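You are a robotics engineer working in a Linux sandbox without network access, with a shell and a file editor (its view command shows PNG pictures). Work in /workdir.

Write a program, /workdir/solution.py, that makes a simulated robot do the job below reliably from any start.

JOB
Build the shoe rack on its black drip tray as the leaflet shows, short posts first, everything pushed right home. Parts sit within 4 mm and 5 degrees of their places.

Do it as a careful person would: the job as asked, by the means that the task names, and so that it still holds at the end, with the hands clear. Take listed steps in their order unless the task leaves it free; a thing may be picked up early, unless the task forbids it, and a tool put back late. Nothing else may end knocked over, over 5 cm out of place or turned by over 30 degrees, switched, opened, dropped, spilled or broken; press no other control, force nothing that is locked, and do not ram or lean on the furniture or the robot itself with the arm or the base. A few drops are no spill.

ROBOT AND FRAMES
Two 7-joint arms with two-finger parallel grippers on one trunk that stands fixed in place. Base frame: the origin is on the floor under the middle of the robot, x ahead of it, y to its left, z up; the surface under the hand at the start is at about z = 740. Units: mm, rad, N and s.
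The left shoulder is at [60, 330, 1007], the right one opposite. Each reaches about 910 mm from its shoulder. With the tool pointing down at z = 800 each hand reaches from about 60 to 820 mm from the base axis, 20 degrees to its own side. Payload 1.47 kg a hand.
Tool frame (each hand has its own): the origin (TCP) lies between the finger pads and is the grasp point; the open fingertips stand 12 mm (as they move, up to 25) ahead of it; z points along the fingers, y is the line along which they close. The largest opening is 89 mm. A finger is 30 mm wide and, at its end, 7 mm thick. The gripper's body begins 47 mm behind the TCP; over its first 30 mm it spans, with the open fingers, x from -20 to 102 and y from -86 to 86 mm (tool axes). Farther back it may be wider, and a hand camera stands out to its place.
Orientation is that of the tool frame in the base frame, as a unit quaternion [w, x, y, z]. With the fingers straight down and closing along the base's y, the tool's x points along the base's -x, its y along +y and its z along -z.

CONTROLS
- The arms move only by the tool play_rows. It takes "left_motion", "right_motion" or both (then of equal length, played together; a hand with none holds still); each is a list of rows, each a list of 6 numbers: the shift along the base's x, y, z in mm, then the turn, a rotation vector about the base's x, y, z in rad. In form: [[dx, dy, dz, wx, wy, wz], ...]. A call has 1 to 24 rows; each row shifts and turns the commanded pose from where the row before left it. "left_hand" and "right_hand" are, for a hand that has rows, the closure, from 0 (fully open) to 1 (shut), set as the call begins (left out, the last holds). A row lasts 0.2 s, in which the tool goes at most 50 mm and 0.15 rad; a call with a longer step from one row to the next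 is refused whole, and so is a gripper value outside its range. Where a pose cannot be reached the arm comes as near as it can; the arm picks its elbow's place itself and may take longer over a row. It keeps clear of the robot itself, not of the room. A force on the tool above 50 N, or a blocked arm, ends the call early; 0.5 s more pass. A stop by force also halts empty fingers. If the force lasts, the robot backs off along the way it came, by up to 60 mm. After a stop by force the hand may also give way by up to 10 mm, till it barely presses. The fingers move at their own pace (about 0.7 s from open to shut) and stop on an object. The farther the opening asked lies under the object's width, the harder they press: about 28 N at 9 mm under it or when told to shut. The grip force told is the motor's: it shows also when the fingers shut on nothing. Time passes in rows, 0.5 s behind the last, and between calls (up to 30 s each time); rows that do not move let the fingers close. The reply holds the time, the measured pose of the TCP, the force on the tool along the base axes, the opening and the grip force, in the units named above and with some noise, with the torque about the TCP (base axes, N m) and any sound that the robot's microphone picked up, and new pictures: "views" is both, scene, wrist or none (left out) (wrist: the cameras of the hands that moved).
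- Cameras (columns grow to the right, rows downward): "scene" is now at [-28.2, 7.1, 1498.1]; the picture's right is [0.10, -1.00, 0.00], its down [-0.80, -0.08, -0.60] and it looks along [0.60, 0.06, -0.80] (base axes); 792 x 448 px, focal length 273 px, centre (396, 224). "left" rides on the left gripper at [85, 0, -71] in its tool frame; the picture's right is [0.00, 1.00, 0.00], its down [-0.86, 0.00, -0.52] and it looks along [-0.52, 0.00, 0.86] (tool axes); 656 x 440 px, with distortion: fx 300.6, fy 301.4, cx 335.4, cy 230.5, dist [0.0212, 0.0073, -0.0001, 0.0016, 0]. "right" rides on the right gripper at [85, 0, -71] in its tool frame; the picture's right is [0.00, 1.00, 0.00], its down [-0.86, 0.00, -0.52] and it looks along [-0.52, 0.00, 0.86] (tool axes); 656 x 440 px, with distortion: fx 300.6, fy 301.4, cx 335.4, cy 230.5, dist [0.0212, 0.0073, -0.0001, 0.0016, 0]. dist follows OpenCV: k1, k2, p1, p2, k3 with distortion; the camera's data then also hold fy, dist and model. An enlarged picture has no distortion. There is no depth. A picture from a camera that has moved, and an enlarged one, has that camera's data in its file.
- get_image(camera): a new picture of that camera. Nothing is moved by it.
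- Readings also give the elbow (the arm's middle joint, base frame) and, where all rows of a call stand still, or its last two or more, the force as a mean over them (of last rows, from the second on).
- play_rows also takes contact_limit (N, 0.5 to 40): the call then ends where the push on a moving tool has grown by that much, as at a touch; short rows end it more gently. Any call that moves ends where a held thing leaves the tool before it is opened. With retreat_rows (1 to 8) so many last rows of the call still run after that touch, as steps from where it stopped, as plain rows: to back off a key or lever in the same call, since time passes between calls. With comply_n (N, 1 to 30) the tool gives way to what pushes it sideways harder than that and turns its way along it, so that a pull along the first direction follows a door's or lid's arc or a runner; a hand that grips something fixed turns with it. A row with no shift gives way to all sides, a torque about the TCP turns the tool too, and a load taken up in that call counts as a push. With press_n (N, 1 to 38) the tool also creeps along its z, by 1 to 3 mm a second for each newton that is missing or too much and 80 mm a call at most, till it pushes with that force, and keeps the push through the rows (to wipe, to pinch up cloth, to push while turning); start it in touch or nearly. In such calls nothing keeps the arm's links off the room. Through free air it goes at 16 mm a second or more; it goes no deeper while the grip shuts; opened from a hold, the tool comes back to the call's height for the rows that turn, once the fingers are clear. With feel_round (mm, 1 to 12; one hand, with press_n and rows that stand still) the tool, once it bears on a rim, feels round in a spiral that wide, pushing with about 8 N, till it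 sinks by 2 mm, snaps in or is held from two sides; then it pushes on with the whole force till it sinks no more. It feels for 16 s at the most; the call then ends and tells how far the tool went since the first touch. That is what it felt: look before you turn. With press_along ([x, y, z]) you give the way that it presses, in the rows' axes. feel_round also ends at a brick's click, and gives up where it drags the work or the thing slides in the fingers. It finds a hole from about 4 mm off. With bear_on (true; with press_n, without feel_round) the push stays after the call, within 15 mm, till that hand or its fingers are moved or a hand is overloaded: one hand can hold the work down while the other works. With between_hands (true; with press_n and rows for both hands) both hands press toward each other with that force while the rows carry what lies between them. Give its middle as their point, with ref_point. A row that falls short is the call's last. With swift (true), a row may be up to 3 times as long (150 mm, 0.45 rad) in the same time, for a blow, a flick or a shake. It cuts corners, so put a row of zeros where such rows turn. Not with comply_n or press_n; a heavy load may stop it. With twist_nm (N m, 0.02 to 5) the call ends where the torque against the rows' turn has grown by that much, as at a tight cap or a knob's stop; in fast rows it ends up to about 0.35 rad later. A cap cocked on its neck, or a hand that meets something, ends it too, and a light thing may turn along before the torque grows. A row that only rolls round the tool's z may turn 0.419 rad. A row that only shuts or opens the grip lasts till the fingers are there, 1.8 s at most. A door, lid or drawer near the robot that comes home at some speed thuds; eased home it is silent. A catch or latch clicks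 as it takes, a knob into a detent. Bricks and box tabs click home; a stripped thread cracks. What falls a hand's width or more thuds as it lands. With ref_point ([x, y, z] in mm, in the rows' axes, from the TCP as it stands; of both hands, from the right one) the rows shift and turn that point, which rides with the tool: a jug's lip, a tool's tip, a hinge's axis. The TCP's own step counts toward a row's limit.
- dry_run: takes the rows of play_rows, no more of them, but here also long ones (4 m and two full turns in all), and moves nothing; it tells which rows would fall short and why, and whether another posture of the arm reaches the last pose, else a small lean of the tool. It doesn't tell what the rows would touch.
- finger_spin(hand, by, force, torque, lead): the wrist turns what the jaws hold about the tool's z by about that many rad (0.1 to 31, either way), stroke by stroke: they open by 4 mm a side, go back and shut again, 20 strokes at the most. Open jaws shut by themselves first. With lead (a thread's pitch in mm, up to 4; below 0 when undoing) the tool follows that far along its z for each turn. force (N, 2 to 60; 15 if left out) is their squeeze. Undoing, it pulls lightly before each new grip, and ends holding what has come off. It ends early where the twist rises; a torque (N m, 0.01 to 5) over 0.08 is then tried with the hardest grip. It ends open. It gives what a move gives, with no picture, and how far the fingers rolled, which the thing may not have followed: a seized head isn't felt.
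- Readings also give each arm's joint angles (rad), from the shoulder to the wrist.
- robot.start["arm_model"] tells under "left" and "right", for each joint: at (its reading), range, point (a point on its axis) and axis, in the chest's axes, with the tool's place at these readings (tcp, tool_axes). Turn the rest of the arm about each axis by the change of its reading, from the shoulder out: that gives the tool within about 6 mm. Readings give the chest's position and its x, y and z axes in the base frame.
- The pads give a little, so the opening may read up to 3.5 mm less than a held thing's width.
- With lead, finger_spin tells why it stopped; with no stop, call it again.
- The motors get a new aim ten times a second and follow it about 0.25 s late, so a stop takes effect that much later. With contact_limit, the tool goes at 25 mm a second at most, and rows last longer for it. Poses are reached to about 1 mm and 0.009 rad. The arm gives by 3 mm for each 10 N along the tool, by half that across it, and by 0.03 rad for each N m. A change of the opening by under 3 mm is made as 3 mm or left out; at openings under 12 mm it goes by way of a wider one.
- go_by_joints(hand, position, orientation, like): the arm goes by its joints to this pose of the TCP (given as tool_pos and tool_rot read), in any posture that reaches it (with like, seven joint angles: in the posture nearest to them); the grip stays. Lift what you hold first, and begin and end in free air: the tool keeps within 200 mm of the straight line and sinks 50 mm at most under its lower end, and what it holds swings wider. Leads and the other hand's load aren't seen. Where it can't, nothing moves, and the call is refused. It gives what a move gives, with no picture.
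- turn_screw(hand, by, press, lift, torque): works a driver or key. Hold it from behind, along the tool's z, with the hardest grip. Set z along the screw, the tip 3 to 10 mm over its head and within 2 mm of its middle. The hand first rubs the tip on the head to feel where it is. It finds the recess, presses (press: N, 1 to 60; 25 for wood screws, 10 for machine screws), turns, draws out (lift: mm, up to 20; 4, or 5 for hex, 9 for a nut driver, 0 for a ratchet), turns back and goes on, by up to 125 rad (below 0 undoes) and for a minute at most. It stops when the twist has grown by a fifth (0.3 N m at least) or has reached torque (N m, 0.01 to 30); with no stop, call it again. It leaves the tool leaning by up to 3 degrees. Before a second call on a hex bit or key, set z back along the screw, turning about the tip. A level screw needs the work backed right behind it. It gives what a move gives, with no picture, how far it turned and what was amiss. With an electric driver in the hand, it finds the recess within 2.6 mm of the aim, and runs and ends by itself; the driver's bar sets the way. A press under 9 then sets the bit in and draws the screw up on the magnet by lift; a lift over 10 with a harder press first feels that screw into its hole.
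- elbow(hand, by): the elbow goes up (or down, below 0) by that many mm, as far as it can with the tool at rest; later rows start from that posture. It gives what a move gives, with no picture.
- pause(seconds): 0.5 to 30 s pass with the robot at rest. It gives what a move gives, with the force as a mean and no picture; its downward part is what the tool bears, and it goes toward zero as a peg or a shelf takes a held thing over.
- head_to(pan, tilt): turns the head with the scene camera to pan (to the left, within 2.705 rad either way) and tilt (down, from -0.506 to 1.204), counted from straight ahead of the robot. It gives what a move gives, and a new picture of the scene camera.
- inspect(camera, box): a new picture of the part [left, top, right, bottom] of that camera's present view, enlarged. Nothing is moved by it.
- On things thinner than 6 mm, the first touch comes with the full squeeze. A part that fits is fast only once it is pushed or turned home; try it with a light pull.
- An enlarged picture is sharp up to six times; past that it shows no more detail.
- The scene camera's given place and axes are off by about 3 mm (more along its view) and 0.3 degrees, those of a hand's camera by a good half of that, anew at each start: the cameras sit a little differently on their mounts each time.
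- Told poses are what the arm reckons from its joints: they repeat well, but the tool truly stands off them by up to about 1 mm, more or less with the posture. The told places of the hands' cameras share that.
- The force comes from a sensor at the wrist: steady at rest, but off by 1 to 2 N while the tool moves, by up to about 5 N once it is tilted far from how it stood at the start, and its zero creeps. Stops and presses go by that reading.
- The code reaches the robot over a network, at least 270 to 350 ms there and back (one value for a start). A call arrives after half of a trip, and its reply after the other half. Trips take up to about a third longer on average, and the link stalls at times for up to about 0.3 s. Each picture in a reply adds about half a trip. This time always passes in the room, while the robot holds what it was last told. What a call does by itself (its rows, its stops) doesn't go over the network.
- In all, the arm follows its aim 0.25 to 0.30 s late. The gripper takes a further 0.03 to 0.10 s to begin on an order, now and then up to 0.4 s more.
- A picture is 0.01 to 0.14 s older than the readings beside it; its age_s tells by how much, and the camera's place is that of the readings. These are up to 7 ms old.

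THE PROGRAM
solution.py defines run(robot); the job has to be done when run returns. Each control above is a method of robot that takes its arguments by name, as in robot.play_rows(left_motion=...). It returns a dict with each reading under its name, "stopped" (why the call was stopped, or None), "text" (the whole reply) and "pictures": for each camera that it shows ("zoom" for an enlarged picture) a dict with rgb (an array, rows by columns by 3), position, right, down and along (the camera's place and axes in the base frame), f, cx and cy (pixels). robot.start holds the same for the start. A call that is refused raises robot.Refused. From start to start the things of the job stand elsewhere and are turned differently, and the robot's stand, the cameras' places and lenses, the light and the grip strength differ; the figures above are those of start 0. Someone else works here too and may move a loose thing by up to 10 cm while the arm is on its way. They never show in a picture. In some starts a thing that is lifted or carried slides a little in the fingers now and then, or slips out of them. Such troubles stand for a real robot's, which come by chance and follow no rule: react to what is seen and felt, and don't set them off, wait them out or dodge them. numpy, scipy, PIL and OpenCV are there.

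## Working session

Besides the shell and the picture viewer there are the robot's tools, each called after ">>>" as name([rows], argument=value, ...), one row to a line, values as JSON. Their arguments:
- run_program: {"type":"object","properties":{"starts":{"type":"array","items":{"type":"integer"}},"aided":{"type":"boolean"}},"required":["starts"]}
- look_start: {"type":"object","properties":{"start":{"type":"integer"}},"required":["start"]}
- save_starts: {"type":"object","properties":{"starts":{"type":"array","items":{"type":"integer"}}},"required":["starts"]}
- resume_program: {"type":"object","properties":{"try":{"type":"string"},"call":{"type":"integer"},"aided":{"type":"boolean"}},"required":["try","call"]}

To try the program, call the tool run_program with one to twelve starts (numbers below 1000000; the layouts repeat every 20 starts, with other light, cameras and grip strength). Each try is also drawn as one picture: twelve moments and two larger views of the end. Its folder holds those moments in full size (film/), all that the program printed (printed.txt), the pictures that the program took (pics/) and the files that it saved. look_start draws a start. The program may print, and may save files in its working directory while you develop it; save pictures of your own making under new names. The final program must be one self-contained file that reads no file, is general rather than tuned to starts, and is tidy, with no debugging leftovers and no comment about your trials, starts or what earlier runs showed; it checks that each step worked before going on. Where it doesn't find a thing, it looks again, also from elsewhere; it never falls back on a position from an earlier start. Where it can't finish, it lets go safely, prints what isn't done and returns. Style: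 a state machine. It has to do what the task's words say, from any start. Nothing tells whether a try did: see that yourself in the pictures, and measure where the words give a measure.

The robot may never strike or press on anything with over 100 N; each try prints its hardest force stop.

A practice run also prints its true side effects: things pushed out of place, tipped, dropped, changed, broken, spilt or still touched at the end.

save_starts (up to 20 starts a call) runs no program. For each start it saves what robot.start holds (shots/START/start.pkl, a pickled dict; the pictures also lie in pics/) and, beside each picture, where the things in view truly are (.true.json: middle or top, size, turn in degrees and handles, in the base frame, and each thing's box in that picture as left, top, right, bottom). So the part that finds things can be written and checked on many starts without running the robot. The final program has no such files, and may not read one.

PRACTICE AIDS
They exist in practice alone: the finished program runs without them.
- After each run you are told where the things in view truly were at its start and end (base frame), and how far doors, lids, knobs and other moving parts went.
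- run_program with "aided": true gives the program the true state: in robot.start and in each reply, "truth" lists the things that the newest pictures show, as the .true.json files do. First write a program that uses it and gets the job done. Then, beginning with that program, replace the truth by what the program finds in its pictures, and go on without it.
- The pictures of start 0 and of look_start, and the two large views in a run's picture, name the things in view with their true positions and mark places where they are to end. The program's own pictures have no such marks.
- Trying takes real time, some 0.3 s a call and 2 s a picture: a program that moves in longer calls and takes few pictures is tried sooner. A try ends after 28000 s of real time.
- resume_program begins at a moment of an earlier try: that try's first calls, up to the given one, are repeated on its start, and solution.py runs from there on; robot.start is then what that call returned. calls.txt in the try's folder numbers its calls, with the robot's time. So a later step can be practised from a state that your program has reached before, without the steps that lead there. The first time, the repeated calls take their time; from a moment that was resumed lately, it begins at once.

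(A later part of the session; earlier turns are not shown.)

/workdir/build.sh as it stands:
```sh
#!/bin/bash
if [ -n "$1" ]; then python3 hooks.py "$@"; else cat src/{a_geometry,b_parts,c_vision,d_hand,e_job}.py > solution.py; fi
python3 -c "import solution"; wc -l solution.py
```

```bash
cd /workdir && cp -r src old/src_041 && ./build.sh && awk 'length>100' solution.py | wc -l && cat src/a_geometry.py src/b_parts.py
```

```text
1476 solution.py
0
"""Builds the two-tier shoe rack on its drip tray, in the leaflet's order.

The wrist cameras map the table and are calibrated on the tray's sockets. A state machine then
takes one part after another: plan, fetch, aim, seat, check. Units: mm, degrees, N.

A pose is the six numbers x, y, z, heading, tilt, roll. With no angles the fingers point down and
the camera is on the far side; tilt swings the fingers toward the heading, and roll turns the tool
about the heading. A solid is an upright prism over a rounded box: x, y, yaw, half length, half
width, corner radius, top.
"""
import contextlib
import copy
import enum
import functools
import itertools
from collections import Counter, namedtuple
from dataclasses import dataclass

import cv2
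import numpy as np
from scipy.optimize import least_squares, linear_sum_assignment
from scipy.spatial.transform import Rotation

TABLE = 740.0
UP = np.array([0.0, 0.0, 1.0])
RISE = np.array([0.0, 0.0, 1.0, 0.0, 0.0, 0.0])
FINGERS_DOWN = np.diag([1.0, -1.0, -1.0])
FULL_OPENING = 89.0


class Trouble(Exception):
    """A step did not work out."""


class Unseen(Trouble):
    """A mark could not be seen where it was expected."""


# ---------------------------------------------------------------------------------- geometry

def unit(vectors):
    return vectors / np.linalg.norm(vectors, axis=-1, keepdims=True)


def wrap(angle):
    return (angle + 180) % 360 - 180


def yawed(points, yaw):
    return Rotation.from_euler("z", yaw, degrees=True).apply(np.array(points, float))


def attitude(poses):
    """Rotation matrices of the tool for one pose or a list of poses."""
    angles = np.asarray(poses, float)[..., [3, 5, 4]] * [1, 1, -1]
    return Rotation.from_euler("ZXY", angles, degrees=True).as_matrix() @ FINGERS_DOWN


def pose_of(position, matrix):
    heading, roll, nod = Rotation.from_matrix(matrix @ FINGERS_DOWN).as_euler("ZXY", degrees=True)
    return np.array([*position, heading, -nod, roll])


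def at_height(pose, z):
    return pose + (z - pose[2]) * RISE


def carried(balls, poses):
    """Where balls (x, y, z, radius in the tool frame) are at each of the poses."""
    centres = poses[:, None, :3] + balls[:, :3] @ attitude(poses).transpose(0, 2, 1)
    return np.dstack([centres, np.broadcast_to(balls[:, 3], centres.shape[:2])])


def box_balls(low, high, spacing):
    """Small balls that cover the faces of a box."""
    lines = [np.linspace(a, b, int(np.ceil((b - a) / spacing)) + 1) for a, b in zip(low, high)]
    return [(*point, spacing / 8) for point in itertools.product(*lines)
            if any(value in ends for value, ends in zip(point, zip(low, high)))]


def beside(points, solids):
    """Horizontal distance of each point from each solid, below zero inside."""
    dx, dy = points[..., 0, None] - solids[:, 0], points[..., 1, None] - solids[:, 1]
    cos, sin = np.cos(np.radians(solids[:, 2])), np.sin(np.radians(solids[:, 2]))
    along = np.maximum(np.abs(dx * cos + dy * sin) - solids[:, 3], 0)
    across = np.maximum(np.abs(dy * cos - dx * sin) - solids[:, 4], 0)
    return np.hypot(along, across) - solids[:, 5]


def clearance(balls, solids):
    """The smallest gap between the balls and the solids."""
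    aside = np.maximum(beside(balls, solids), 0)
    above = np.maximum(balls[..., 2, None] - solids[:, 6], 0)
    return (np.hypot(aside, above) - balls[..., 3, None]).min()


def lift_needed(balls, solids, margin):
    """How far the balls must rise to pass over the solids with this margin."""
    reach = balls[..., 3, None] + margin
    aside = np.maximum(beside(balls, solids), 0)
    lift = solids[:, 6] + np.sqrt(np.maximum(reach**2 - aside**2, 0)) - balls[..., 2, None]
    return lift.max(where=aside < reach, initial=-np.inf)


def crossing(rays, z):
    """The point nearest to the rays (origin, direction); at height z where they leave that open."""
    pulls = [(np.eye(3) - np.outer(way, way), origin) for origin, way in rays]
    pulls.append((0.002 * np.outer(UP, UP), z * UP))
    return np.linalg.solve(sum(pull for pull, _ in pulls), sum(pull @ to for pull, to in pulls))


# ---------------------------------------------------------------------------------- parts

# Edges that a camera can pin down: points, the directions in which it gets brighter there, the
# colour channels that show them best, and the slant of view from which an edge hides its dark side.
Pattern = namedtuple("Pattern", "points brighter channels hiding_slant", defaults=[np.inf])
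Mark = namedtuple("Mark", "point yaw pattern")
# How a part lies in the fingers, and a way to turn the hand round the part that leaves it so.
Hold = namedtuple("Hold", "flip tilt offset sag", defaults=[0])
Spin = namedtuple("Spin", "turn roll")
# Ways to work a part in: giving way to the bevel of its seat, and dragging it round over the rim.
GIVING_WAY = ({"comply_n": 1},) * 3
DRAGGING = ({"circle": 1.5}, {"circle": 3}, {"feel_round": 4})


def arcs(*edges):
    """Concentric edges, each a radius, a height, +1 if brighter outside, else -1, and angles."""
    edges = np.array([yawed([(radius, 0, z), (sign, 0, 0)], angle)
                      for radius, z, sign, angles in edges for angle in angles])
    return Pattern(edges[:, 0], edges[:, 1], [2])


def tube_end():
    """The outline of a lying tube's black cap: against the steel, at its face and its sides."""
    edges = [(-3.8, 8 * np.sin(a), 8 * np.cos(a), -1, 0) for a in np.linspace(-0.9, 0.9, 28)]
    edges += [(0.3, y, 0, 1, 0) for y in np.linspace(-5.5, 5.5, 16)]
    edges += [(x, side * y, 0, out, side * 0.9) for side in (-1, 1)
              for x, y, out in np.linspace((-3.2, 7.9, -0.1), (-0.8, 7.2, 0.6), 10)]
    edges = np.array(edges)
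    return Pattern(edges[:, :3], unit(np.c_[edges[:, 3:], 0 * edges[:, 0]]), [0, 1, 2])


ROUND = np.arange(0, 360, 7.5)
RING = arcs((10.25, 0, 1, ROUND), (12.5, 0, -1, ROUND))
CAP = arcs((6.5, 0, -1, ROUND))._replace(hiding_slant=0.26)
HELD_CAP = arcs((6.5, 0, -1, ROUND[::3]), (7.9, -4, 1, range(-55, 56, 5)),
                (7.5, -1, 1, range(125, 236, 5)))._replace(channels=[0, 1, 2])
TUBE_END = tube_end()


class Thing:
    """Something that stands level at a place. Its shape and marks are in its own frame."""

    name = ""
    shape = ()          # x, y, half length, half width, corner radius, top
    own_marks = ()

    def __init__(self, middle, yaw=0.0):
        self.middle = np.array(middle, float)
        self.yaw = float(yaw)

    def at(self, points):
        return self.middle + yawed(points, self.yaw)

    def solids(self):
        return np.array([(*self.at((x, y, 0))[:2], self.yaw, *size, self.middle[2] + top)
                         for x, y, *size, top in self.shape])

    def marks(self):
        return [Mark(self.at(m.point), self.yaw + m.yaw, m.pattern) for m in self.own_marks]

    def apart_from(self, other):
        return beside(other.middle, self.solids()).min() > 0

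    def distance(self, other):
        """How far its marks lie from those of the other at the most."""
        return max(np.linalg.norm(a.point - b.point) for a, b in zip(self.marks(), other.marks()))

    def follow(self, expected, seen):
        """Shifts and turns this thing as the points have moved; returns the worst misfit."""
        old, new = (np.array(points)[:, :2] @ [1, 1j] for points in (expected, seen))
        turn = np.angle(np.vdot(old - old.mean(), new - new.mean())) if len(old) > 1 else 0.0
        moved = (np.append(old, self.middle[:2] @ [1, 1j]) - old.mean()) * np.exp(1j * turn)
        moved += new.mean()
        self.middle[:2] = moved[-1].real, moved[-1].imag
        self.yaw += np.degrees(turn)
        return np.abs(moved[:-1] - new).max()


class Tray(Thing):
    name = "tray"
    measured = False    # from close by
    corners = ((98, -160), (98, 160), (-98, -160), (-98, 160))
    shape = ((0, 0, 105, 167, 15, 14), *((x, y, 0, 0, 12.5, 28) for x, y in corners))
    own_marks = tuple(Mark((x, y, 28), 0, RING) for x, y in corners)


class Holder(Thing):
    """The wooden bar in which the posts stand."""

    name = "post holder"
    shape = ((0, 0, 184, 21, 1, 28),)

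    def posts(self, kind):
        """A post of this kind in each hole."""
        return [kind(self.at((44.5 * (hole - 3.5), 0, kind.half_height))) for hole in range(8)]


class Leaflet(Thing):
    """The card that leans back on its stand. Its place is the middle of its lower edge."""

    name = "leaflet"
    shape = tuple((95 + x / 2, 0, 95 - x / 2, 208, 1, 2 * x + 32) for x in range(0, 135, 15))


class Spool(Thing):
    name = "spool of thread"
    shape = ((0, 0, 0, 0, 30, 110),)


class Part(Thing):
    """A thing that the fingers take across its own y."""

    width = 16          # between the pads
    opening = 28        # of the fingers as they come and go
    half_height = 0     # from its middle to its underside
    searches = GIVING_WAY + DRAGGING
    push = 14           # that sends it home
    proud = 5.5         # if the hand stays this much too high, the part has not gone in
    slants = (-0.2, 0.2)    # of the views that show whether it is home
    tip_height = 0      # of the lowest corner of the fingertips over its middle
    grip_line = 0       # own y of the middle between the pads
    holds = ()
    spins = (Spin(0, 0),)
    balls = ()

    def stance(self, hold, spin):
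        """The pose of the tool that has this part in this hold."""
        pose = np.array([0, 0, 0, self.yaw + hold.flip + spin.turn, hold.tilt, spin.roll], float)
        tilt = np.radians(hold.tilt)
        depth = self.tip_height + hold.sag + 16.5 * np.cos(tilt) + 16 * abs(np.sin(tilt))
        grip = attitude(pose * [0, 0, 0, 1, 0, 1]) @ [hold.offset, 0, -depth]
        pose[:3] = self.at((0, self.grip_line, 0)) + grip - 8 * attitude(pose)[:, 2]
        return pose

    def load(self, pose):
        """Its balls in the frame of the tool that holds it at this pose."""
        balls = np.array(self.balls, float)
        balls[:, :3] = (self.at(balls[:, :3]) - pose[:3]) @ attitude(pose)
        return balls


class Post(Part):
    searches = GIVING_WAY   # dragging would swing it askew in the fingers
    proud = 8
    holds = tuple(Hold(0, tilt, 0) for tilt in (0, 12, 22, 32, 42))
    spins = tuple(Spin(turn, 0) for turn in range(0, 360, 15))


class ShortPost(Post):
    name = "short post"
    half_height, tip_height = 35, -1
    shape = ((0, 0, 0, 0, 8, 35),)
    own_marks = (Mark((0, 0, 35), 0, CAP),)
    balls = tuple((0, 0, z, 8) for z in np.linspace(-27, 27, 7))


class LongPost(Post):
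    name = "long post"
    half_height, tip_height = 75, 28
    shape = ((0, 0, 0, 0, 8, 75),)
    own_marks = (Mark((0, 0, 75), 0, CAP),)
    balls = tuple((0, 0, z, 8) for z in np.linspace(-67, 67, 15))


class Rail(Part):
    """Its cradles face its own y. The fingers take it across the web and one cradle."""

    name = "side rail"
    width, opening, half_height, tip_height, grip_line = 26, 33, 22, -12, 9
    shape = ((0, 0, 88, 3, 1, 14), *((x, 0, 0, 0, 12.5, 22) for x in (-98, 98)),
             *((x, 12, 10.5, 9, 1, 14) for x in (-60, 0, 60)))
    own_marks = tuple(Mark((x, 0, 22), 0, RING) for x in (-98, 98))
    holds = tuple(Hold(flip, tilt, offset) for flip in (0, 180) for tilt in (-12, 0, 12, 25, 37)
                  for offset in (0, -60, 60) if tilt < 30 or offset >= 0)
    balls = (*((x, 0, z, 13) for x in (-98, 98) for z in (-10, 10)),
             *((x, 6, 0, 17) for x in range(-75, 76, 15)))


class FallenRail(Part):
    """A rail on its face or on its back. The fingers take it across the edges of its web."""

    name = "fallen side rail"
    width, opening, half_height, tip_height = 27, 42, 17, -14.5
    shape = ((0, 0, 87, 13, 1, 17), *((x, 0, 11, 21, 1, 17) for x in (-98, 98)))
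    holds = tuple(Hold(0, tilt, 0) for tilt in (0, 12, 25))
    spins = (Spin(0, 0), Spin(180, 0))
    balls = tuple((x, y, 0, 18) for x in range(-98, 99, 14) for y in (-8, 8))


class Sleeve(Part):
    """The end of a rail, by which the top tier can be drawn upright."""

    name = "sleeve"
    width, opening, half_height, tip_height = 25, 42, 22, -2
    shape = ((0, 0, 0, 0, 12.5, 22),)
    own_marks = (Mark((0, 0, 22), 0, RING),)
    holds = Post.holds
    spins = tuple(Spin(turn, roll) for turn in (0, 180) for roll in (0, -12, 12))


class Tube(Part):
    name = "shelf tube"
    opening, half_height, push, slants, tip_height = 34, 8, 5, (0,), -9
    shape = ((0, 0, 154, 7, 1, 8),)
    own_marks = (Mark((-155, 0, 0), 180, TUBE_END), Mark((155, 0, 0), 0, TUBE_END))
    holds = tuple(Hold(0, tilt, offset) for tilt in (0, 12, 25, 37) for offset in (0, -40))
    spins = tuple(Spin(turn, roll) for turn in (0, 180) for roll in (0, -12, 12, -24, 24, -36, 36))
    balls = tuple((x, 0, 0, 8) for x in np.linspace(-147, 147, 31))

    def swung(self, pose, shift, lift, dip):
        """Where the tool goes to shift this tube along itself, lift it and dip its front end."""
        turn = Rotation.from_rotvec(yawed((0, dip, 0), self.yaw), degrees=True).as_matrix()
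        position = self.at((shift, 0, lift)) + turn @ (pose[:3] - self.middle)
        return pose_of(position, turn @ attitude(pose))


class Slot(namedtuple("Slot", "label kind place yaw seats sways")):
    """A part's place in the tray's frame, and the marks of what carries it there.

    The joints have play, so seats that stand on the long posts may sway off their places.
    """

    def part(self, tray):
        return self.kind(tray.at(self.place), tray.yaw + self.yaw)

    def marks(self, tray):
        return [Mark(tray.at(m.point), 0, m.pattern) for m in self.seats]

    def entry(self, tray, seen):
        """Where the part has to go in, given where its seats are seen (None if not), and how much
        too close together they stand along it."""
        part, places = self.part(tray), np.array([mark.point for mark in self.marks(tray)])
        drifts = np.array([seen[k ^ 1] - places[k ^ 1] if point is None else point - places[k]
                           for k, point in enumerate(seen)])
        if self.kind is Tube:
            far = 0.5 + self.place[0] / 196
            places, drifts = ((1 - far) * both[::2] + far * both[1::2] for both in (places, drifts))
        part.follow(places, places + drifts)
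        return part, yawed(drifts[0] - drifts[-1], -part.yaw)[0]


def all_slots():
    """The slots in the order of the leaflet's steps; within a step the far ones come first."""
    for tier, post, foot, rim in (("lower", ShortPost, 4, 28), ("upper", LongPost, 78, 98)):
        top, sways = foot + 2 * post.half_height, post is LongPost
        for x, y in Tray.corners:
            label = f"{'far' if x > 0 else 'near'} {'left' if y > 0 else 'right'} {post.name}"
            socket = Mark((x, y, rim), 0, RING)
            yield Slot(label, post, (x, y, foot + post.half_height), 0, [socket], False)
        for side, y, yaw in (("right", -160, 0), ("left", 160, 180)):
            caps = [Mark((x, y, top), 0, CAP) for x in (-98, 98)]
            yield Slot(f"{tier} {side} rail", Rail, (0, y, top + 2), yaw, caps, sways)
        sleeves = [Mark((x, y, top + 24), 0, RING) for y in (-160, 160) for x in (-98, 98)]
        for row, x in (("far", 60), ("middle", 0), ("near", -60)):
            yield Slot(f"{tier} {row} tube", Tube, (x, 0, top + 6), 90, sleeves, sways)
```

```bash
cd /workdir && cat src/c_vision.py src/d_hand.py
```

```text
# ---------------------------------------------------------------------------------- vision

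class Picture:
    def __init__(self, data):
        self.rgb = data["rgb"].astype(np.float32)
        self.eye = np.array(data["position"], float)
        self.axes = np.array([data["right"], data["down"], data["along"]], float)
        self.focal = np.array([data["f"], data.get("fy", data["f"])])
        self.centre = np.array([data["cx"], data["cy"]])
        self.distortion = np.zeros(5) if data.get("dist") is None else data["dist"]

    def pixels(self, points):
        local = (points - self.eye) @ self.axes.T
        depth = np.maximum(local[..., 2], 1)
        x, y = np.clip(local[..., 0] / depth, -2, 2), np.clip(local[..., 1] / depth, -2, 2)
        k1, k2, p1, p2, k3 = self.distortion
        r2 = x * x + y * y
        gain = 1 + r2 * (k1 + r2 * (k2 + r2 * k3))
        bent = np.stack([x * gain + 2 * p1 * x * y + p2 * (r2 + 2 * x * x),
                         y * gain + 2 * p2 * x * y + p1 * (r2 + 2 * y * y)], -1)
        return (self.centre - 0.5 + self.focal * bent).astype(np.float32)

    def sample(self, image, points):
        """What an image of this picture's size shows at a grid of points; NaN outside it."""
        return cv2.remap(image, self.pixels(points), None, cv2.INTER_LINEAR, borderValue=np.nan)

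    def votes(self, mark, search, step):
        """How well the mark's edges agree with the picture at each shift in its level plane."""
        line = np.arange(-search - 24, search + 24 + step / 2, step)
        grid = mark.point + np.stack(np.meshgrid(line, line, 0), -1)[:, :, 0]
        flat = self.sample(self.rgb[..., mark.pattern.channels].max(-1), grid)
        slope_y, slope_x = np.nan_to_num(np.gradient(
            np.log(cv2.GaussianBlur(flat, (0, 0), 0.3 / step) + 20), step))
        sight = (mark.point - self.eye) / (mark.point[2] - self.eye[2])
        points, brighter = (yawed(vectors, mark.yaw) for vectors in mark.pattern[:2])
        points = (points - np.outer(points[:, 2], sight)) / step + len(line) // 2
        shown = brighter @ sight < mark.pattern.hiding_slant
        half = round(search / step)
        votes = np.zeros((2 * half + 1, 2 * half + 1), np.float32)
        for point, (x, y, _) in zip(points[shown], brighter[shown]):
            slope = sum(share * cv2.getRectSubPix(image, votes.shape, point[:2])
                        for share, image in ((x, slope_x), (y, slope_y)))
            votes += slope / (np.abs(slope) + 0.15) / shown.sum()
        return votes

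    def find(self, mark, search, step=0.2):
        """Where the mark lies in its level plane; None if nowhere."""
        votes, half = self.votes(mark, search, step), round(search / step)
        if votes.max() < 0.5:
            return None
        _, blobs = cv2.connectedComponents((votes > 0.8 * votes.max()).astype(np.uint8))
        weights = (votes - 0.8 * votes.max()) * (blobs == blobs.flat[votes.argmax()])
        row, column = (np.indices(votes.shape) * weights).sum((1, 2)) / weights.sum()
        return mark.point + step * np.array([column - half, row - half, 0])

    def cradle_walls(self, rail, step=0.25):
        """How clearly all four edges of the middle cradle's walls show, as they do from above."""
        grid = np.stack(np.meshgrid(np.arange(-20, 20, step), np.arange(-22, 22, step), 14), -1)
        flat = self.sample(self.rgb, rail.at(grid.reshape(-1, 3)).reshape(*grid.shape[:2], 3))
        streaks = cv2.blur(np.log(np.nan_to_num(flat) + 20), (3, round(12 / step)))
        edges = cv2.dilate(np.abs(np.gradient(streaks, step, axis=1)).max(-1), np.ones((1, 5)))
        starts = np.round(np.array([0, 3.4, 19.4, 22.8]) / step).astype(int)
        return np.min([edges[:, start:start - starts[-1] - 1] for start in starts], 0).max()


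class Survey:
    """Maps of the table from several pictures: a place is filled if no picture sees through it."""

    CELL = 2.0
    GRID = np.stack(np.meshgrid(np.arange(160, 1000, CELL), np.arange(-750, 900, CELL), 0,
                                indexing="ij"), -1)[:, :, 0].astype(np.float32)
    FINGER_ROW = 270

    def __init__(self, pictures):
        self.views = [(picture, self.channels(picture)) for picture in pictures]
        bare = cv2.medianBlur((self.hull("grey", TABLE + 4) < 0.3).astype(np.uint8), 5)
        self.free = self.CELL * cv2.distanceTransform(bare, cv2.DIST_L2, 3)
        inner = (self.free > 15).astype(np.uint8)
        if not inner.any():
            raise Trouble("the table is not to be seen")
        self.table = cv2.fillConvexPoly(inner, cv2.convexHull(cv2.findNonZero(inner)), 1) > 0
        self.left_edge = self.GRID[self.table][:, 1].max() + 15

    def channels(self, picture):
        """How far each pixel is from the table's yellow, and how black, blue or wooden."""
        rgb = cv2.GaussianBlur(picture.rgb, (0, 0), 0.7)
        rgb[self.FINGER_ROW:] = np.nan
        red, green, blue = np.moveaxis(rgb, -1, 0)
        total = red + green + blue + 30
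        yellow = ((red + green) / 2 - blue) / total
        table = yellow > 0.8 * np.nanpercentile(yellow, 93)
        grey = np.clip(1 - yellow / max(np.median(yellow[table]), 0.15), 0, 1)
        dark = np.clip(2 - 2 * red / np.median(red[table]), 0, 1)
        blueness = np.clip(5 * (blue - red) / total, 0, 1)
        channels = {"grey": grey, "blue": blueness, "black": grey * dark * (1 - blueness**2),
                    "wood": np.clip(1.5 - 4 * np.abs(grey - 0.45), 0, 1) * (1 - dark)}
        return {name: image.astype(np.float32) for name, image in channels.items()}

    def layers(self, channel, z):
        return np.array([picture.sample(channels[channel], self.GRID + z * UP)
                         for picture, channels in self.views])

    def hull(self, channel, z):
        return np.nan_to_num(np.fmin.reduce(self.layers(channel, z)), nan=1.0)

    def mean(self, channel, z):
        layers = self.layers(channel, z)
        return np.nansum(layers, 0) / np.maximum(np.isfinite(layers).sum(0, np.float32), 1)

    def narrow(self, plan, width):
        """Keeps what is narrower than this on a map."""
        disc = cv2.getStructuringElement(cv2.MORPH_ELLIPSE, (round(width / self.CELL) | 1,) * 2)
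        return cv2.morphologyEx(plan, cv2.MORPH_TOPHAT, disc)

    def room(self, points):
        """How far the bare table reaches round all of these points."""
        cells = np.round((points[:, :2] - self.GRID[0, 0, :2]) / self.CELL).astype(int)
        return self.free[tuple(np.clip(cells, 0, np.array(self.free.shape) - 1).T)].min()

    def match(self, kind, z, plan, yaws, least):
        """Yields things of this kind whose outline stands out on the map, the clearest first."""
        span = max(abs(x) + length + width + radius
                   for x, _, length, width, radius, _ in kind.shape) + 14
        line = np.arange(-(span // self.CELL), span // self.CELL + 1) * self.CELL
        patch = np.stack(np.meshgrid(line, line, indexing="ij"), -1)
        best, best_yaw = np.zeros_like(plan), np.zeros_like(plan)
        for yaw in yaws:
            gap = beside(patch, kind((0, 0, 0), yaw).solids()).min(-1)
            inside, around = (gap < -0.5) * 1.0, ((gap > 2) & (gap < 12)) * 1.0
            kernel = inside / inside.sum() - around / around.sum()
            score = cv2.filter2D(plan, -1, kernel, borderType=cv2.BORDER_REPLICATE)
            best_yaw[score > best] = yaw
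            best = np.maximum(best, score)
        while best.max() > least:
            cell = np.unravel_index(best.argmax(), best.shape)
            thing = kind(self.GRID[cell] + z * UP, best_yaw[cell])
            best[beside(self.GRID, thing.solids()).min(-1) < 18] = 0
            yield thing

    def tray(self):
        plan = self.mean("black", TABLE + 10)
        return next(self.match(Tray, TABLE, plan, np.arange(-90, 90, 2), 0.4), None)

    def holder(self):
        plan = self.narrow(self.mean("wood", TABLE + 28), 80)
        return next(self.match(Holder, TABLE, plan, np.arange(-90, 90, 2), 0.3), None)

    def bystanders(self, tray):
        """The things on the table that are only in the way."""
        black = self.hull("black", TABLE + 4) * self.table
        pale = np.where(self.table, self.hull("grey", TABLE + 4) * (black < 0.5), 0.8)
        cards = self.match(Leaflet, TABLE, pale, np.arange(-30, 31, 2), 0.3)
        cards = (card for card in cards if card.middle[0] > tray.middle[0])
        spools = self.match(Spool, TABLE, self.narrow(black, 90), [0], 0.4)
        return [*itertools.islice(cards, 1), *filter(tray.apart_from, spools)]

    def rails(self, kind):
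        z = TABLE + kind.half_height
        plan = self.narrow(self.hull("grey", z), 60) * (self.mean("blue", z) > 0.3) * self.table
        return self.match(kind, z, plan, np.arange(0, 360, 3), 0.48)

    def tubes(self):
        blue = cv2.dilate(self.hull("blue", TABLE + 22), np.ones((7, 7))) > 0.3
        grey = np.ma.median(np.ma.masked_invalid(self.layers("grey", TABLE + 20)), 0).filled(1)
        plan = self.narrow(grey, 60) * ~blue * self.table
        return self.match(Tube, TABLE + 20, plan, np.arange(-90, 90, 1.5), 0.38)


# ---------------------------------------------------------------------------------- hands

@functools.cache
def gripper_balls(opening):
    """The gripper with its camera, in the tool frame."""
    pad, tip = opening / 2, 24.5 - 12.5 * (max(opening - 20, 0) / 69) ** 2
    link = np.linspace((pad + 11, tip - 45), (min(pad + 44, 78), -50), 6)
    finger = np.array([*box_balls((-15, pad + 1, tip - 15), (15, pad + 7, tip - 1), 8),
                       *box_balls((-15, pad + 1, tip - 50), (15, pad + 13, tip - 15), 12),
                       *((x, y, z, 10) for x in (-8, 8) for y, z in (*link, (link[-1, 0], -66)))])
    return np.array([*finger, *finger * [1, -1, 1, 1],
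                     *box_balls((-23, -52, -77), (23, 52, -48), 13),
                     *box_balls((-53, -20, -110), (-30, 20, -73), 13),
                     *box_balls((70, -16, -97), (108, 16, -58), 13),
                     *((0, y, z, 38) for y in (-20, 20) for z in (-95, -125)),
                     *((0, 0, z, 50) for z in (-160, -200, -240))])


class Linkage:
    """An arm's joints at some angles. The arm follows a row with the least turn of them."""

    def __init__(self, start, name, angles):
        model = start["arm_model"][name]
        self.angles, self.axes = np.array(model["at"]), np.array(model["axis"])
        self.points = np.vstack([model["point"], model["tcp"]]) + start["chest position"]
        self.limits = np.array(model["range"]).T
        self.turn(angles - self.angles)

    @property
    def elbow(self):
        return self.points[3]

    def turn(self, turns):
        self.angles = self.angles + turns
        self.points, self.axes = self.points.copy(), self.axes.copy()
        for joint, angle in enumerate(turns):
            turn, pivot = cv2.Rodrigues(angle * self.axes[joint])[0], self.points[joint]
            self.points[joint:] = pivot + (self.points[joint:] - pivot) @ turn.T
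            self.axes[joint:] = self.axes[joint:] @ turn.T

    def jacobian(self):
        return np.hstack([np.cross(self.axes, self.points[7] - self.points[:7]), self.axes]).T

    def swivelled(self, way):
        """Yields the arm with its elbow ever higher (way 1) or lower (-1) and the tool at rest."""
        arm = copy.copy(self)
        for _ in range(12):
            idle = np.linalg.svd(arm.jacobian())[2][-1]
            climb = idle[:2] @ np.cross(arm.axes[:2], arm.elbow - arm.points[1])[:, 2]
            if abs(climb) < 6 + 4 * way:
                return
            arm.turn(0.16 * way * np.sign(climb) * idle)
            yield copy.copy(arm)

    def unease(self, rows, wall, solids):
        """How near the rows bring the arm to its limits, to lined-up joints and to the room."""
        arm, angles, forearm = copy.copy(self), [], []
        for row in rows:
            arm.turn(np.linalg.pinv(arm.jacobian()) @ row)
            angles.append(arm.angles)
            axis = arm.axes[4] * np.sign(arm.axes[4] @ (arm.elbow - arm.points[4]))
            forearm += [(*(arm.points[4] + step * axis), radius)
                        for step, radius in ((85, 55), (170, 65), (255, 80), (340, 80))]
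        least, most, forearm = np.min(angles, 0), np.max(angles, 0), np.array(forearm)
        play = np.delete(np.minimum(least - self.limits[0], self.limits[1] - most), 3)
        excess = [*(1 - play / 0.4), 1 - least[1] / 0.6, 0.6 - least[5],
                  (forearm[:, 1].max() + 45 - wall) / 20, 2 - clearance(forearm, solids) / 20]
        return (np.maximum(excess, 0) ** 2).sum()


class Hand:
    """One arm with its gripper and wrist camera."""

    STRETCH, FOLD = 649, 185            # how far the wrist can be from the shoulder
    TWIST = (-170, 115)                 # of the left hand from straight out; the right mirrors it
    REST = [-1.85, 1.0, 2.25, 1.9, -0.8, 1.9, 0.3]
    MARGIN = 18

    def __init__(self, robot, name, bystanders):
        self.robot, self.name, self.bystanders = robot, name, bystanders
        self.side = 1 if name == "left" else -1
        self.reading = dict(robot.start)
        self.shoulder = np.add(robot.start["chest position"], (60, 330 * self.side, 0))
        self.home = np.array([400, 480 * self.side, 1120, 0, 10, 0], float)
        self.wall = 690                 # y that no part of the arm is to pass
        self.missed = []                # places that the wrist failed to reach
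        self.at_home = False
        self.load = None                # balls of the held part in the tool frame
        self.camera = Picture(robot.start["pictures"][name])
        self.mount = (self.camera.eye - self.pose[:3]) @ attitude(self.pose)
        self.view_axes = self.camera.axes @ attitude(self.pose)
        self.mount_error = None         # shift and rotation vector in the tool frame

    @property
    def pose(self):
        w, x, y, z = self.reading[f"{self.name}_tool_rot"]
        matrix = Rotation.from_quat([x, y, z, w]).as_matrix()
        return self.unwound(pose_of(self.reading[f"{self.name}_tool_pos"], matrix))

    @property
    def opening(self):
        return self.reading[f"{self.name}_finger_gap"]

    # What the arm can reach, and the room that it takes.

    def azimuth(self, poses):
        offset = poses[..., :2] - self.shoulder[:2]
        return np.degrees(np.arctan2(offset[..., 1], offset[..., 0]))

    def twist(self, poses):
        middle = np.mean(self.TWIST)
        return middle + wrap(self.side * (poses[..., 3] - self.azimuth(poses)) - middle)

    def unwound(self, pose):
        """The same pose, with the heading that lies within the wrist's range."""
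        return np.array([*pose[:3], self.azimuth(pose) + self.side * self.twist(pose), *pose[4:]])

    def wrist(self, poses):
        along = attitude(poses)[:, :, 2]
        flange = poses[:, :3] - 247 * along
        back = self.shoulder - flange
< truncated lines 290-313 >
...  """Balls for the wrist at each pose, and for the lowest that the forearm can lie."""
        wrist = self.wrist(poses)
        back = unit(self.shoulder - wrist)
        return np.stack([np.c_[wrist + step * back, np.full(len(poses), 68)]
                         for step in range(0, length + 1, 60)], 1)

    def body(self, poses, balls):
        return np.hstack([carried(balls, poses), self.forearm(poses)])

    def overhang(self, body):
        """How far a body reaches past the wall at each of its poses."""
        return (body[..., 1] + body[..., 3]).max(-1) - self.wall

    # Moving.

    def call(self, control, **arguments):
        """Gives the robot an order, and makes sure that a held part is still held as it was."""
        opening = self.opening
        try:
            reply = getattr(self.robot, control)(**arguments)
        except self.robot.Refused as refusal:
            raise Trouble(f"{control} was refused: {refusal}") from refusal
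        self.reading.update(reply)
        if self.load is not None and self.opening < 4:
            self.load = None
            raise Trouble("the part slipped out of the fingers")
        if self.load is not None and self.opening < opening - 5:
            self.load[:, :3] -= 20 * UP @ attitude(self.pose)
            raise Trouble("the part slipped down to the fingertips")
        return reply

    def play(self, rows, **options):
        """Plays rows; returns whether they ended early at a touch that was allowed for."""
        self.at_home = False
        for first in range(0, len(rows), 24):
            motion = {f"{self.name}_motion": np.array(rows[first:first + 24], float).tolist()}
            stopped = self.call("play_rows", **motion, **options)["stopped"]
            if stopped and not options.keys() & {"contact_limit", "press_n"}:
                raise Trouble(f"the {self.name} arm was stopped: {stopped}")
            if stopped:
                return True
        return False

    def rows_through(self, path, pace=1.0):
        """Rows that lead through the poses, starting and ending gently."""
        path = np.vstack([self.pose, path])
        path[:, 3] = np.unwrap(path[:, 3], period=360)
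        steps = np.abs(np.diff(path, axis=0)) / pace
        lengths = np.maximum(np.linalg.norm(steps[:, :3], axis=1) / 34, steps[:, 3:].sum(1) / 5.8)
        marks = np.r_[0, np.cumsum(lengths)]
        share = np.linspace(0, 1, int(marks[-1]) + 2)
        eased = (share - 0.4 * np.sin(2 * np.pi * share) / (2 * np.pi)) * marks[-1]
        poses = np.array([np.interp(eased, marks, column) for column in path.T]).T
        turns = attitude(poses[1:]) @ attitude(poses[:-1]).transpose(0, 2, 1)
        return np.hstack([np.diff(poses[:, :3], axis=0), Rotation.from_matrix(turns).as_rotvec()])

    def glide(self, path):
        self.play(self.rows_through(path))

    def roll_to(self, roll):
        """Turns the level tool about its fingers."""
        turn = np.radians(roll - self.pose[5])
        count = int(abs(turn) / 0.3) + 1
        self.play([[0, 0, 0, *attitude(self.pose)[:, 2] * turn / count]] * count)

    def steer(self, path, onward, solids):
        """Glides along the path, in legs if need be, with the elbow set for it and the way on."""
        rows = self.rows_through([*path, *onward])
        arm = Linkage(self.robot.start, self.name, self.reading[f"{self.name}_joint angles"])
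        options = [(arm.unease(rows, self.wall, solids), 0.0)]
        for way in (1, -1) if options[0][0] > 0.25 else ():
            options += [(other.unease(rows, self.wall, solids) + 0.04 * step,
                         other.elbow[2] - arm.elbow[2])
                        for step, other in enumerate(arm.swivelled(way), 2)]
        unease, by = min(options)
        if unease > 0.8 and len(rows) > 12 and len(path) > 4:
            self.steer(path[:len(path) // 2], [], solids)
            self.steer(path[len(path) // 2:], onward, solids)
        else:
            if abs(by) > 3:
                self.call("elbow", hand=self.name, by=float(by))
            self.glide(path)

    def route(self, goal, solids, pull):
        """Poses that lead round the shoulder, drawn in by so much half way, and over everything."""
        start = self.pose
        path = np.linspace(start, goal, 16)
        angle = np.radians(np.linspace(*self.azimuth(path[[0, -1]]), len(path)))
        outward = np.c_[np.cos(angle), np.sin(angle)]
        radius = np.linspace(*np.hypot(*(path[[0, -1], :2] - self.shoulder[:2]).T), len(path))
        radius -= pull * np.sin(np.linspace(0, np.pi, len(path)))
        dodge = np.zeros((len(path), 2))
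        for _ in range(3):
            path[:, :2] = self.shoulder[:2] + radius[:, None] * outward - dodge
            bodies = self.body(path, self.tool_balls())
            level = max(path[:, 2] + [lift_needed(body, solids, self.MARGIN) for body in bodies])
            path[:, 2] = np.maximum(np.linspace(start[2], goal[2], len(path)), level)
            far, near = self.spare(path[1:-1])
            radius[1:-1] += np.maximum(-near, 0) - np.maximum(12 - far, 0)
            dodge[1:-1, 1] += np.maximum(self.overhang(bodies[1:-1]), 0)
        return path

    def travel(self, goal, solids):
        """Goes to the goal or to just above it, rather in front of a bystander than over it."""
        goal = self.unwound(goal)
        for pull in (0, 40, 80, 130, 200):
            path = self.route(goal, solids, pull)
            body = self.body(path[3:-3], self.tool_balls())
            if all(clearance(body, thing.solids()) > self.MARGIN + 8 for thing in self.bystanders):
                break
        if path[0, 2] > self.pose[2] + 3:
            self.glide(path[:1])
        self.steer(path[1:], [goal], solids)
        if np.linalg.norm(self.pose[:3] - path[-1, :3]) > 15:
            self.missed.extend(self.wrist(path[-1:]))
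            raise Trouble(f"the {self.name} arm fell short of its goal")

    def line_up(self, goal, solids):
        """Comes to rest exactly above the goal."""
        self.travel(goal, solids)
        above = at_height(goal, self.pose[2])
        for _ in range(4):
            if np.linalg.norm(self.pose[:2] - goal[:2]) < 1.2:
                return
            self.glide([above])
        if np.linalg.norm(self.pose[:2] - goal[:2]) > 2:
            self.missed.extend(self.wrist(above[None]))
            raise Trouble(f"the {self.name} arm does not get above its goal")

    def ease(self, goal, limit=2.5, pace=0.3):
        """Goes slowly to the pose or till it touches; returns whether it touched."""
        return self.play(self.rows_through([goal], pace), contact_limit=limit)

    def lower(self, z, limit=2.5, pace=0.3):
        return self.ease(at_height(self.pose, z), limit, pace)

    def land(self, z):
        """Lowers the held part, so slowly at the end that a rim does not knock it askew."""
        if self.pose[2] < z + 35 or not self.lower(z + 30):
            self.lower(z - 1, pace=0.04)

    def step_over(self, goal):
        """Takes the held part's weight off its seat, shifts it to the goal and lowers it there."""
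        start = self.pose + 3 * RISE
        self.glide([start])
        self.glide([at_height(goal, start[2])])
        self.lower(goal[2] - 1)

    def press(self, force, circle=0, **options):
        """Pushes straight down, at will going round a small circle and back to its middle."""
        path = [yawed((circle, 0, 0), yaw) for yaw in range(0, 405, 45)]
        steps = np.diff([(0, 0, 0), *path, *[(0, 0, 0)] * 3], axis=0)
        self.play(np.hstack([steps, 0 * steps]), press_n=force, press_along=[0, 0, -1], **options)

    def open_to(self, opening):
        self.play([[0] * 6], **{f"{self.name}_hand": 1 - opening / FULL_OPENING})

    def take_over(self, other, part, width):
        """Closes on a part that the other hand holds; that one lets go."""
        self.open_to(0)
        if abs(self.opening - width) > 3:
            self.open_to(60)
            raise Trouble(f"the {self.name} hand did not get hold of the {part.name}")
        self.load, other.load = part.load(self.pose), None
        other.open_to(60)

    def rise(self, solids):
        """Goes straight up till the hand is clear, and opens it wide if it is empty."""
        balls = self.tool_balls()
        if self.load is None:
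            balls = np.vstack([balls, gripper_balls(FULL_OPENING)])
        lift = lift_needed(self.body(self.pose[None], balls), solids, self.MARGIN)
        if lift > 1:
            self.glide([self.pose + lift * RISE])
        if self.load is None and self.opening < FULL_OPENING - 5:
            self.open_to(FULL_OPENING)

    def go_home(self, solids=None):
        """Parks the arm in its usual posture, by way of rows when the solids are known."""
        if self.at_home:
            return
        if solids is not None:
            self.rise(solids)
            self.travel(self.home, solids)
        x, y, z, w = Rotation.from_matrix(attitude(self.home)).as_quat().tolist()
        self.call("go_by_joints", hand=self.name, position=self.home[:3].tolist(),
                  orientation=[w, x, y, z], like=self.REST)
        self.at_home = True

    # Looking.

    def free_sights(self):
        """Directions in the tool frame in which the camera sees past the fingers and load."""
        grid = itertools.product(np.linspace(-0.72, 0.72, 25), np.linspace(-0.48, 0.48, 17), [1])
        sights = unit(np.array(list(grid)) @ self.view_axes)
        balls = self.tool_balls() - (*self.mount, 0)
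        balls = balls[balls[:, :3] @ self.view_axes[2] > 35]
        apart = np.linalg.norm(sights[:, None] - unit(balls[:, :3]), axis=2)
        hidden = (balls[:, 3] + 3) / np.linalg.norm(balls[:, :3], axis=1)
        return sights[(apart > hidden + 0.12).all(1)]

    def viewpoint(self, point, work, solids, slant, leeway):
        """A pose with a free, steep view of the point; without leeway at the work's angles."""
        sights, distances = self.free_sights(), np.arange(135, 440, 25)
        choices = [work[3:]]
        if leeway:
            choices += itertools.product(work[3] + np.arange(-135, 181, 45), (15, 30), [0])
        options = []
        for angles in choices:
            turn = attitude([0, 0, 0, *angles])
            rays = -sights @ turn.T
            costs = (4 * np.linalg.norm(rays[:, :2] / np.maximum(rays[:, 2:], 0.1) - slant, axis=1)
                     + 2 * np.linalg.norm(sights - self.view_axes[2], axis=1)
                     + np.abs(angles - work[3:]) @ [1 / 120, 1 / 50, 1 / 50])
            for index in np.argsort(costs)[:60]:
                options += [(costs[index] + distance / 150, *rays[index],
                             *(point + distance * rays[index] - turn @ self.mount), *angles)
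                            for distance in distances]
        costs, rays, poses = np.split(np.array(options), [1, 4], axis=1)
        costs = costs[:, 0] + self.strain(poses) / 3
        for index in np.argsort(costs)[:np.isfinite(costs).sum()]:
            ray = np.c_[point + np.outer(np.arange(30, 200, 10), rays[index]), np.zeros(17)]
            if clearance(ray, solids) > 9:
                body = self.body(poses[[index]], self.tool_balls())
                if self.overhang(body) < 0 and clearance(body, solids) > self.MARGIN + 3:
                    return poses[index]
        raise Unseen(f"the {self.name} camera has no free view of {np.round(point)}")

    def corrected(self, data):
        picture = Picture(data)
        if self.mount_error is not None:
            turn = attitude(self.pose)
            picture.eye += turn @ self.mount_error[:3]
            picture.axes = Rotation.from_rotvec(turn @ self.mount_error[3:]).apply(picture.axes)
        return picture

    def picture(self):
        return self.corrected(self.call("get_image", camera=self.name)["pictures"][self.name])

    def close_up(self, point, work, solids, slant=(0, 0), span=50, leeway=True):
        self.travel(self.viewpoint(point, work, solids, slant, leeway), solids)
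        return self.zoom(point, span)

    def zoom(self, point, span):
        """An enlarged picture of the point's surroundings."""
        local = self.view_axes @ ((point - self.pose[:3]) @ attitude(self.pose) - self.mount)
        size = np.array(self.camera.rgb.shape[1::-1])
        half = size * np.clip(self.camera.focal[0] * span / local[2] / size[1], 0.09, 0.5)
        centre = self.camera.centre + self.camera.focal * local[:2] / local[2]
        centre = np.clip(centre, half, size - half)
        box = np.r_[centre - half, centre + half].round().astype(int).tolist()
        return self.corrected(self.call("inspect", camera=self.name, box=box)["pictures"]["zoom"])

    def sight(self, mark, work, solids, slant=(0, 0), leeway=True):
        """Finds the mark, from a second side if need be; returns the camera's place and its own."""
        for aside, search in (((0, 0), 14), ((-0.1, -0.1 * self.side), 22)):
            picture = self.close_up(mark.point, work, solids, np.add(slant, aside), search + 32,
                                    leeway)
            point = picture.find(mark, search)
            if point is not None:
                return picture.eye, point
        raise Unseen(f"nothing is to be seen where expected at {np.round(mark.point)}")

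    def locate(self, mark, work, solids, slants):
        """Where the mark is, and how high, by views from these slants."""
        sights = [self.sight(mark, work, solids, yawed((slant, 0, 0), mark.yaw)[:2])
                  for slant in slants]
        return crossing([(eye, unit(seen - eye)) for eye, seen in sights], mark.point[2])

    def calibrate(self, mark, solids):
        """Finds how the camera really sits on the hand, from views of one mark from many sides."""
        views = []
        for twist, tilt, slant in ((0, 30, 0), (70, 25, 0), (70, 8, 0.3), (0, 8, -0.3),
                                   (-70, 30, -0.3), (-70, 8, 0), (-140, 8, 0)):
            work = np.array([*mark.point, self.azimuth(mark.point) + self.side * twist, tilt, 0])
            eye, point = self.sight(mark, work, solids, yawed((slant, 0, 0), work[3])[:2], False)
            views.append((attitude(self.pose), eye, point))
            mark = mark._replace(point=point)

        def misfit(guess):
            error, target = guess[:6], mark.point + guess[6:]
            misses = []
            for turn, eye, point in views:
                ray = unit(Rotation.from_rotvec(turn @ error[3:]).apply(point - eye))
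                misses.append(np.cross(target - eye - turn @ error[:3], ray) / 0.15)
            return np.r_[np.ravel(misses), error / np.repeat([1.2, 0.002], 3), guess[8] / 0.7]

        fit = least_squares(misfit, np.zeros(9), x_scale="jac")
        if np.abs(fit.fun).max() > 10:
            raise Trouble(f"the {self.name} camera's views of the tray disagree")
        self.mount_error = fit.x[:6]
```

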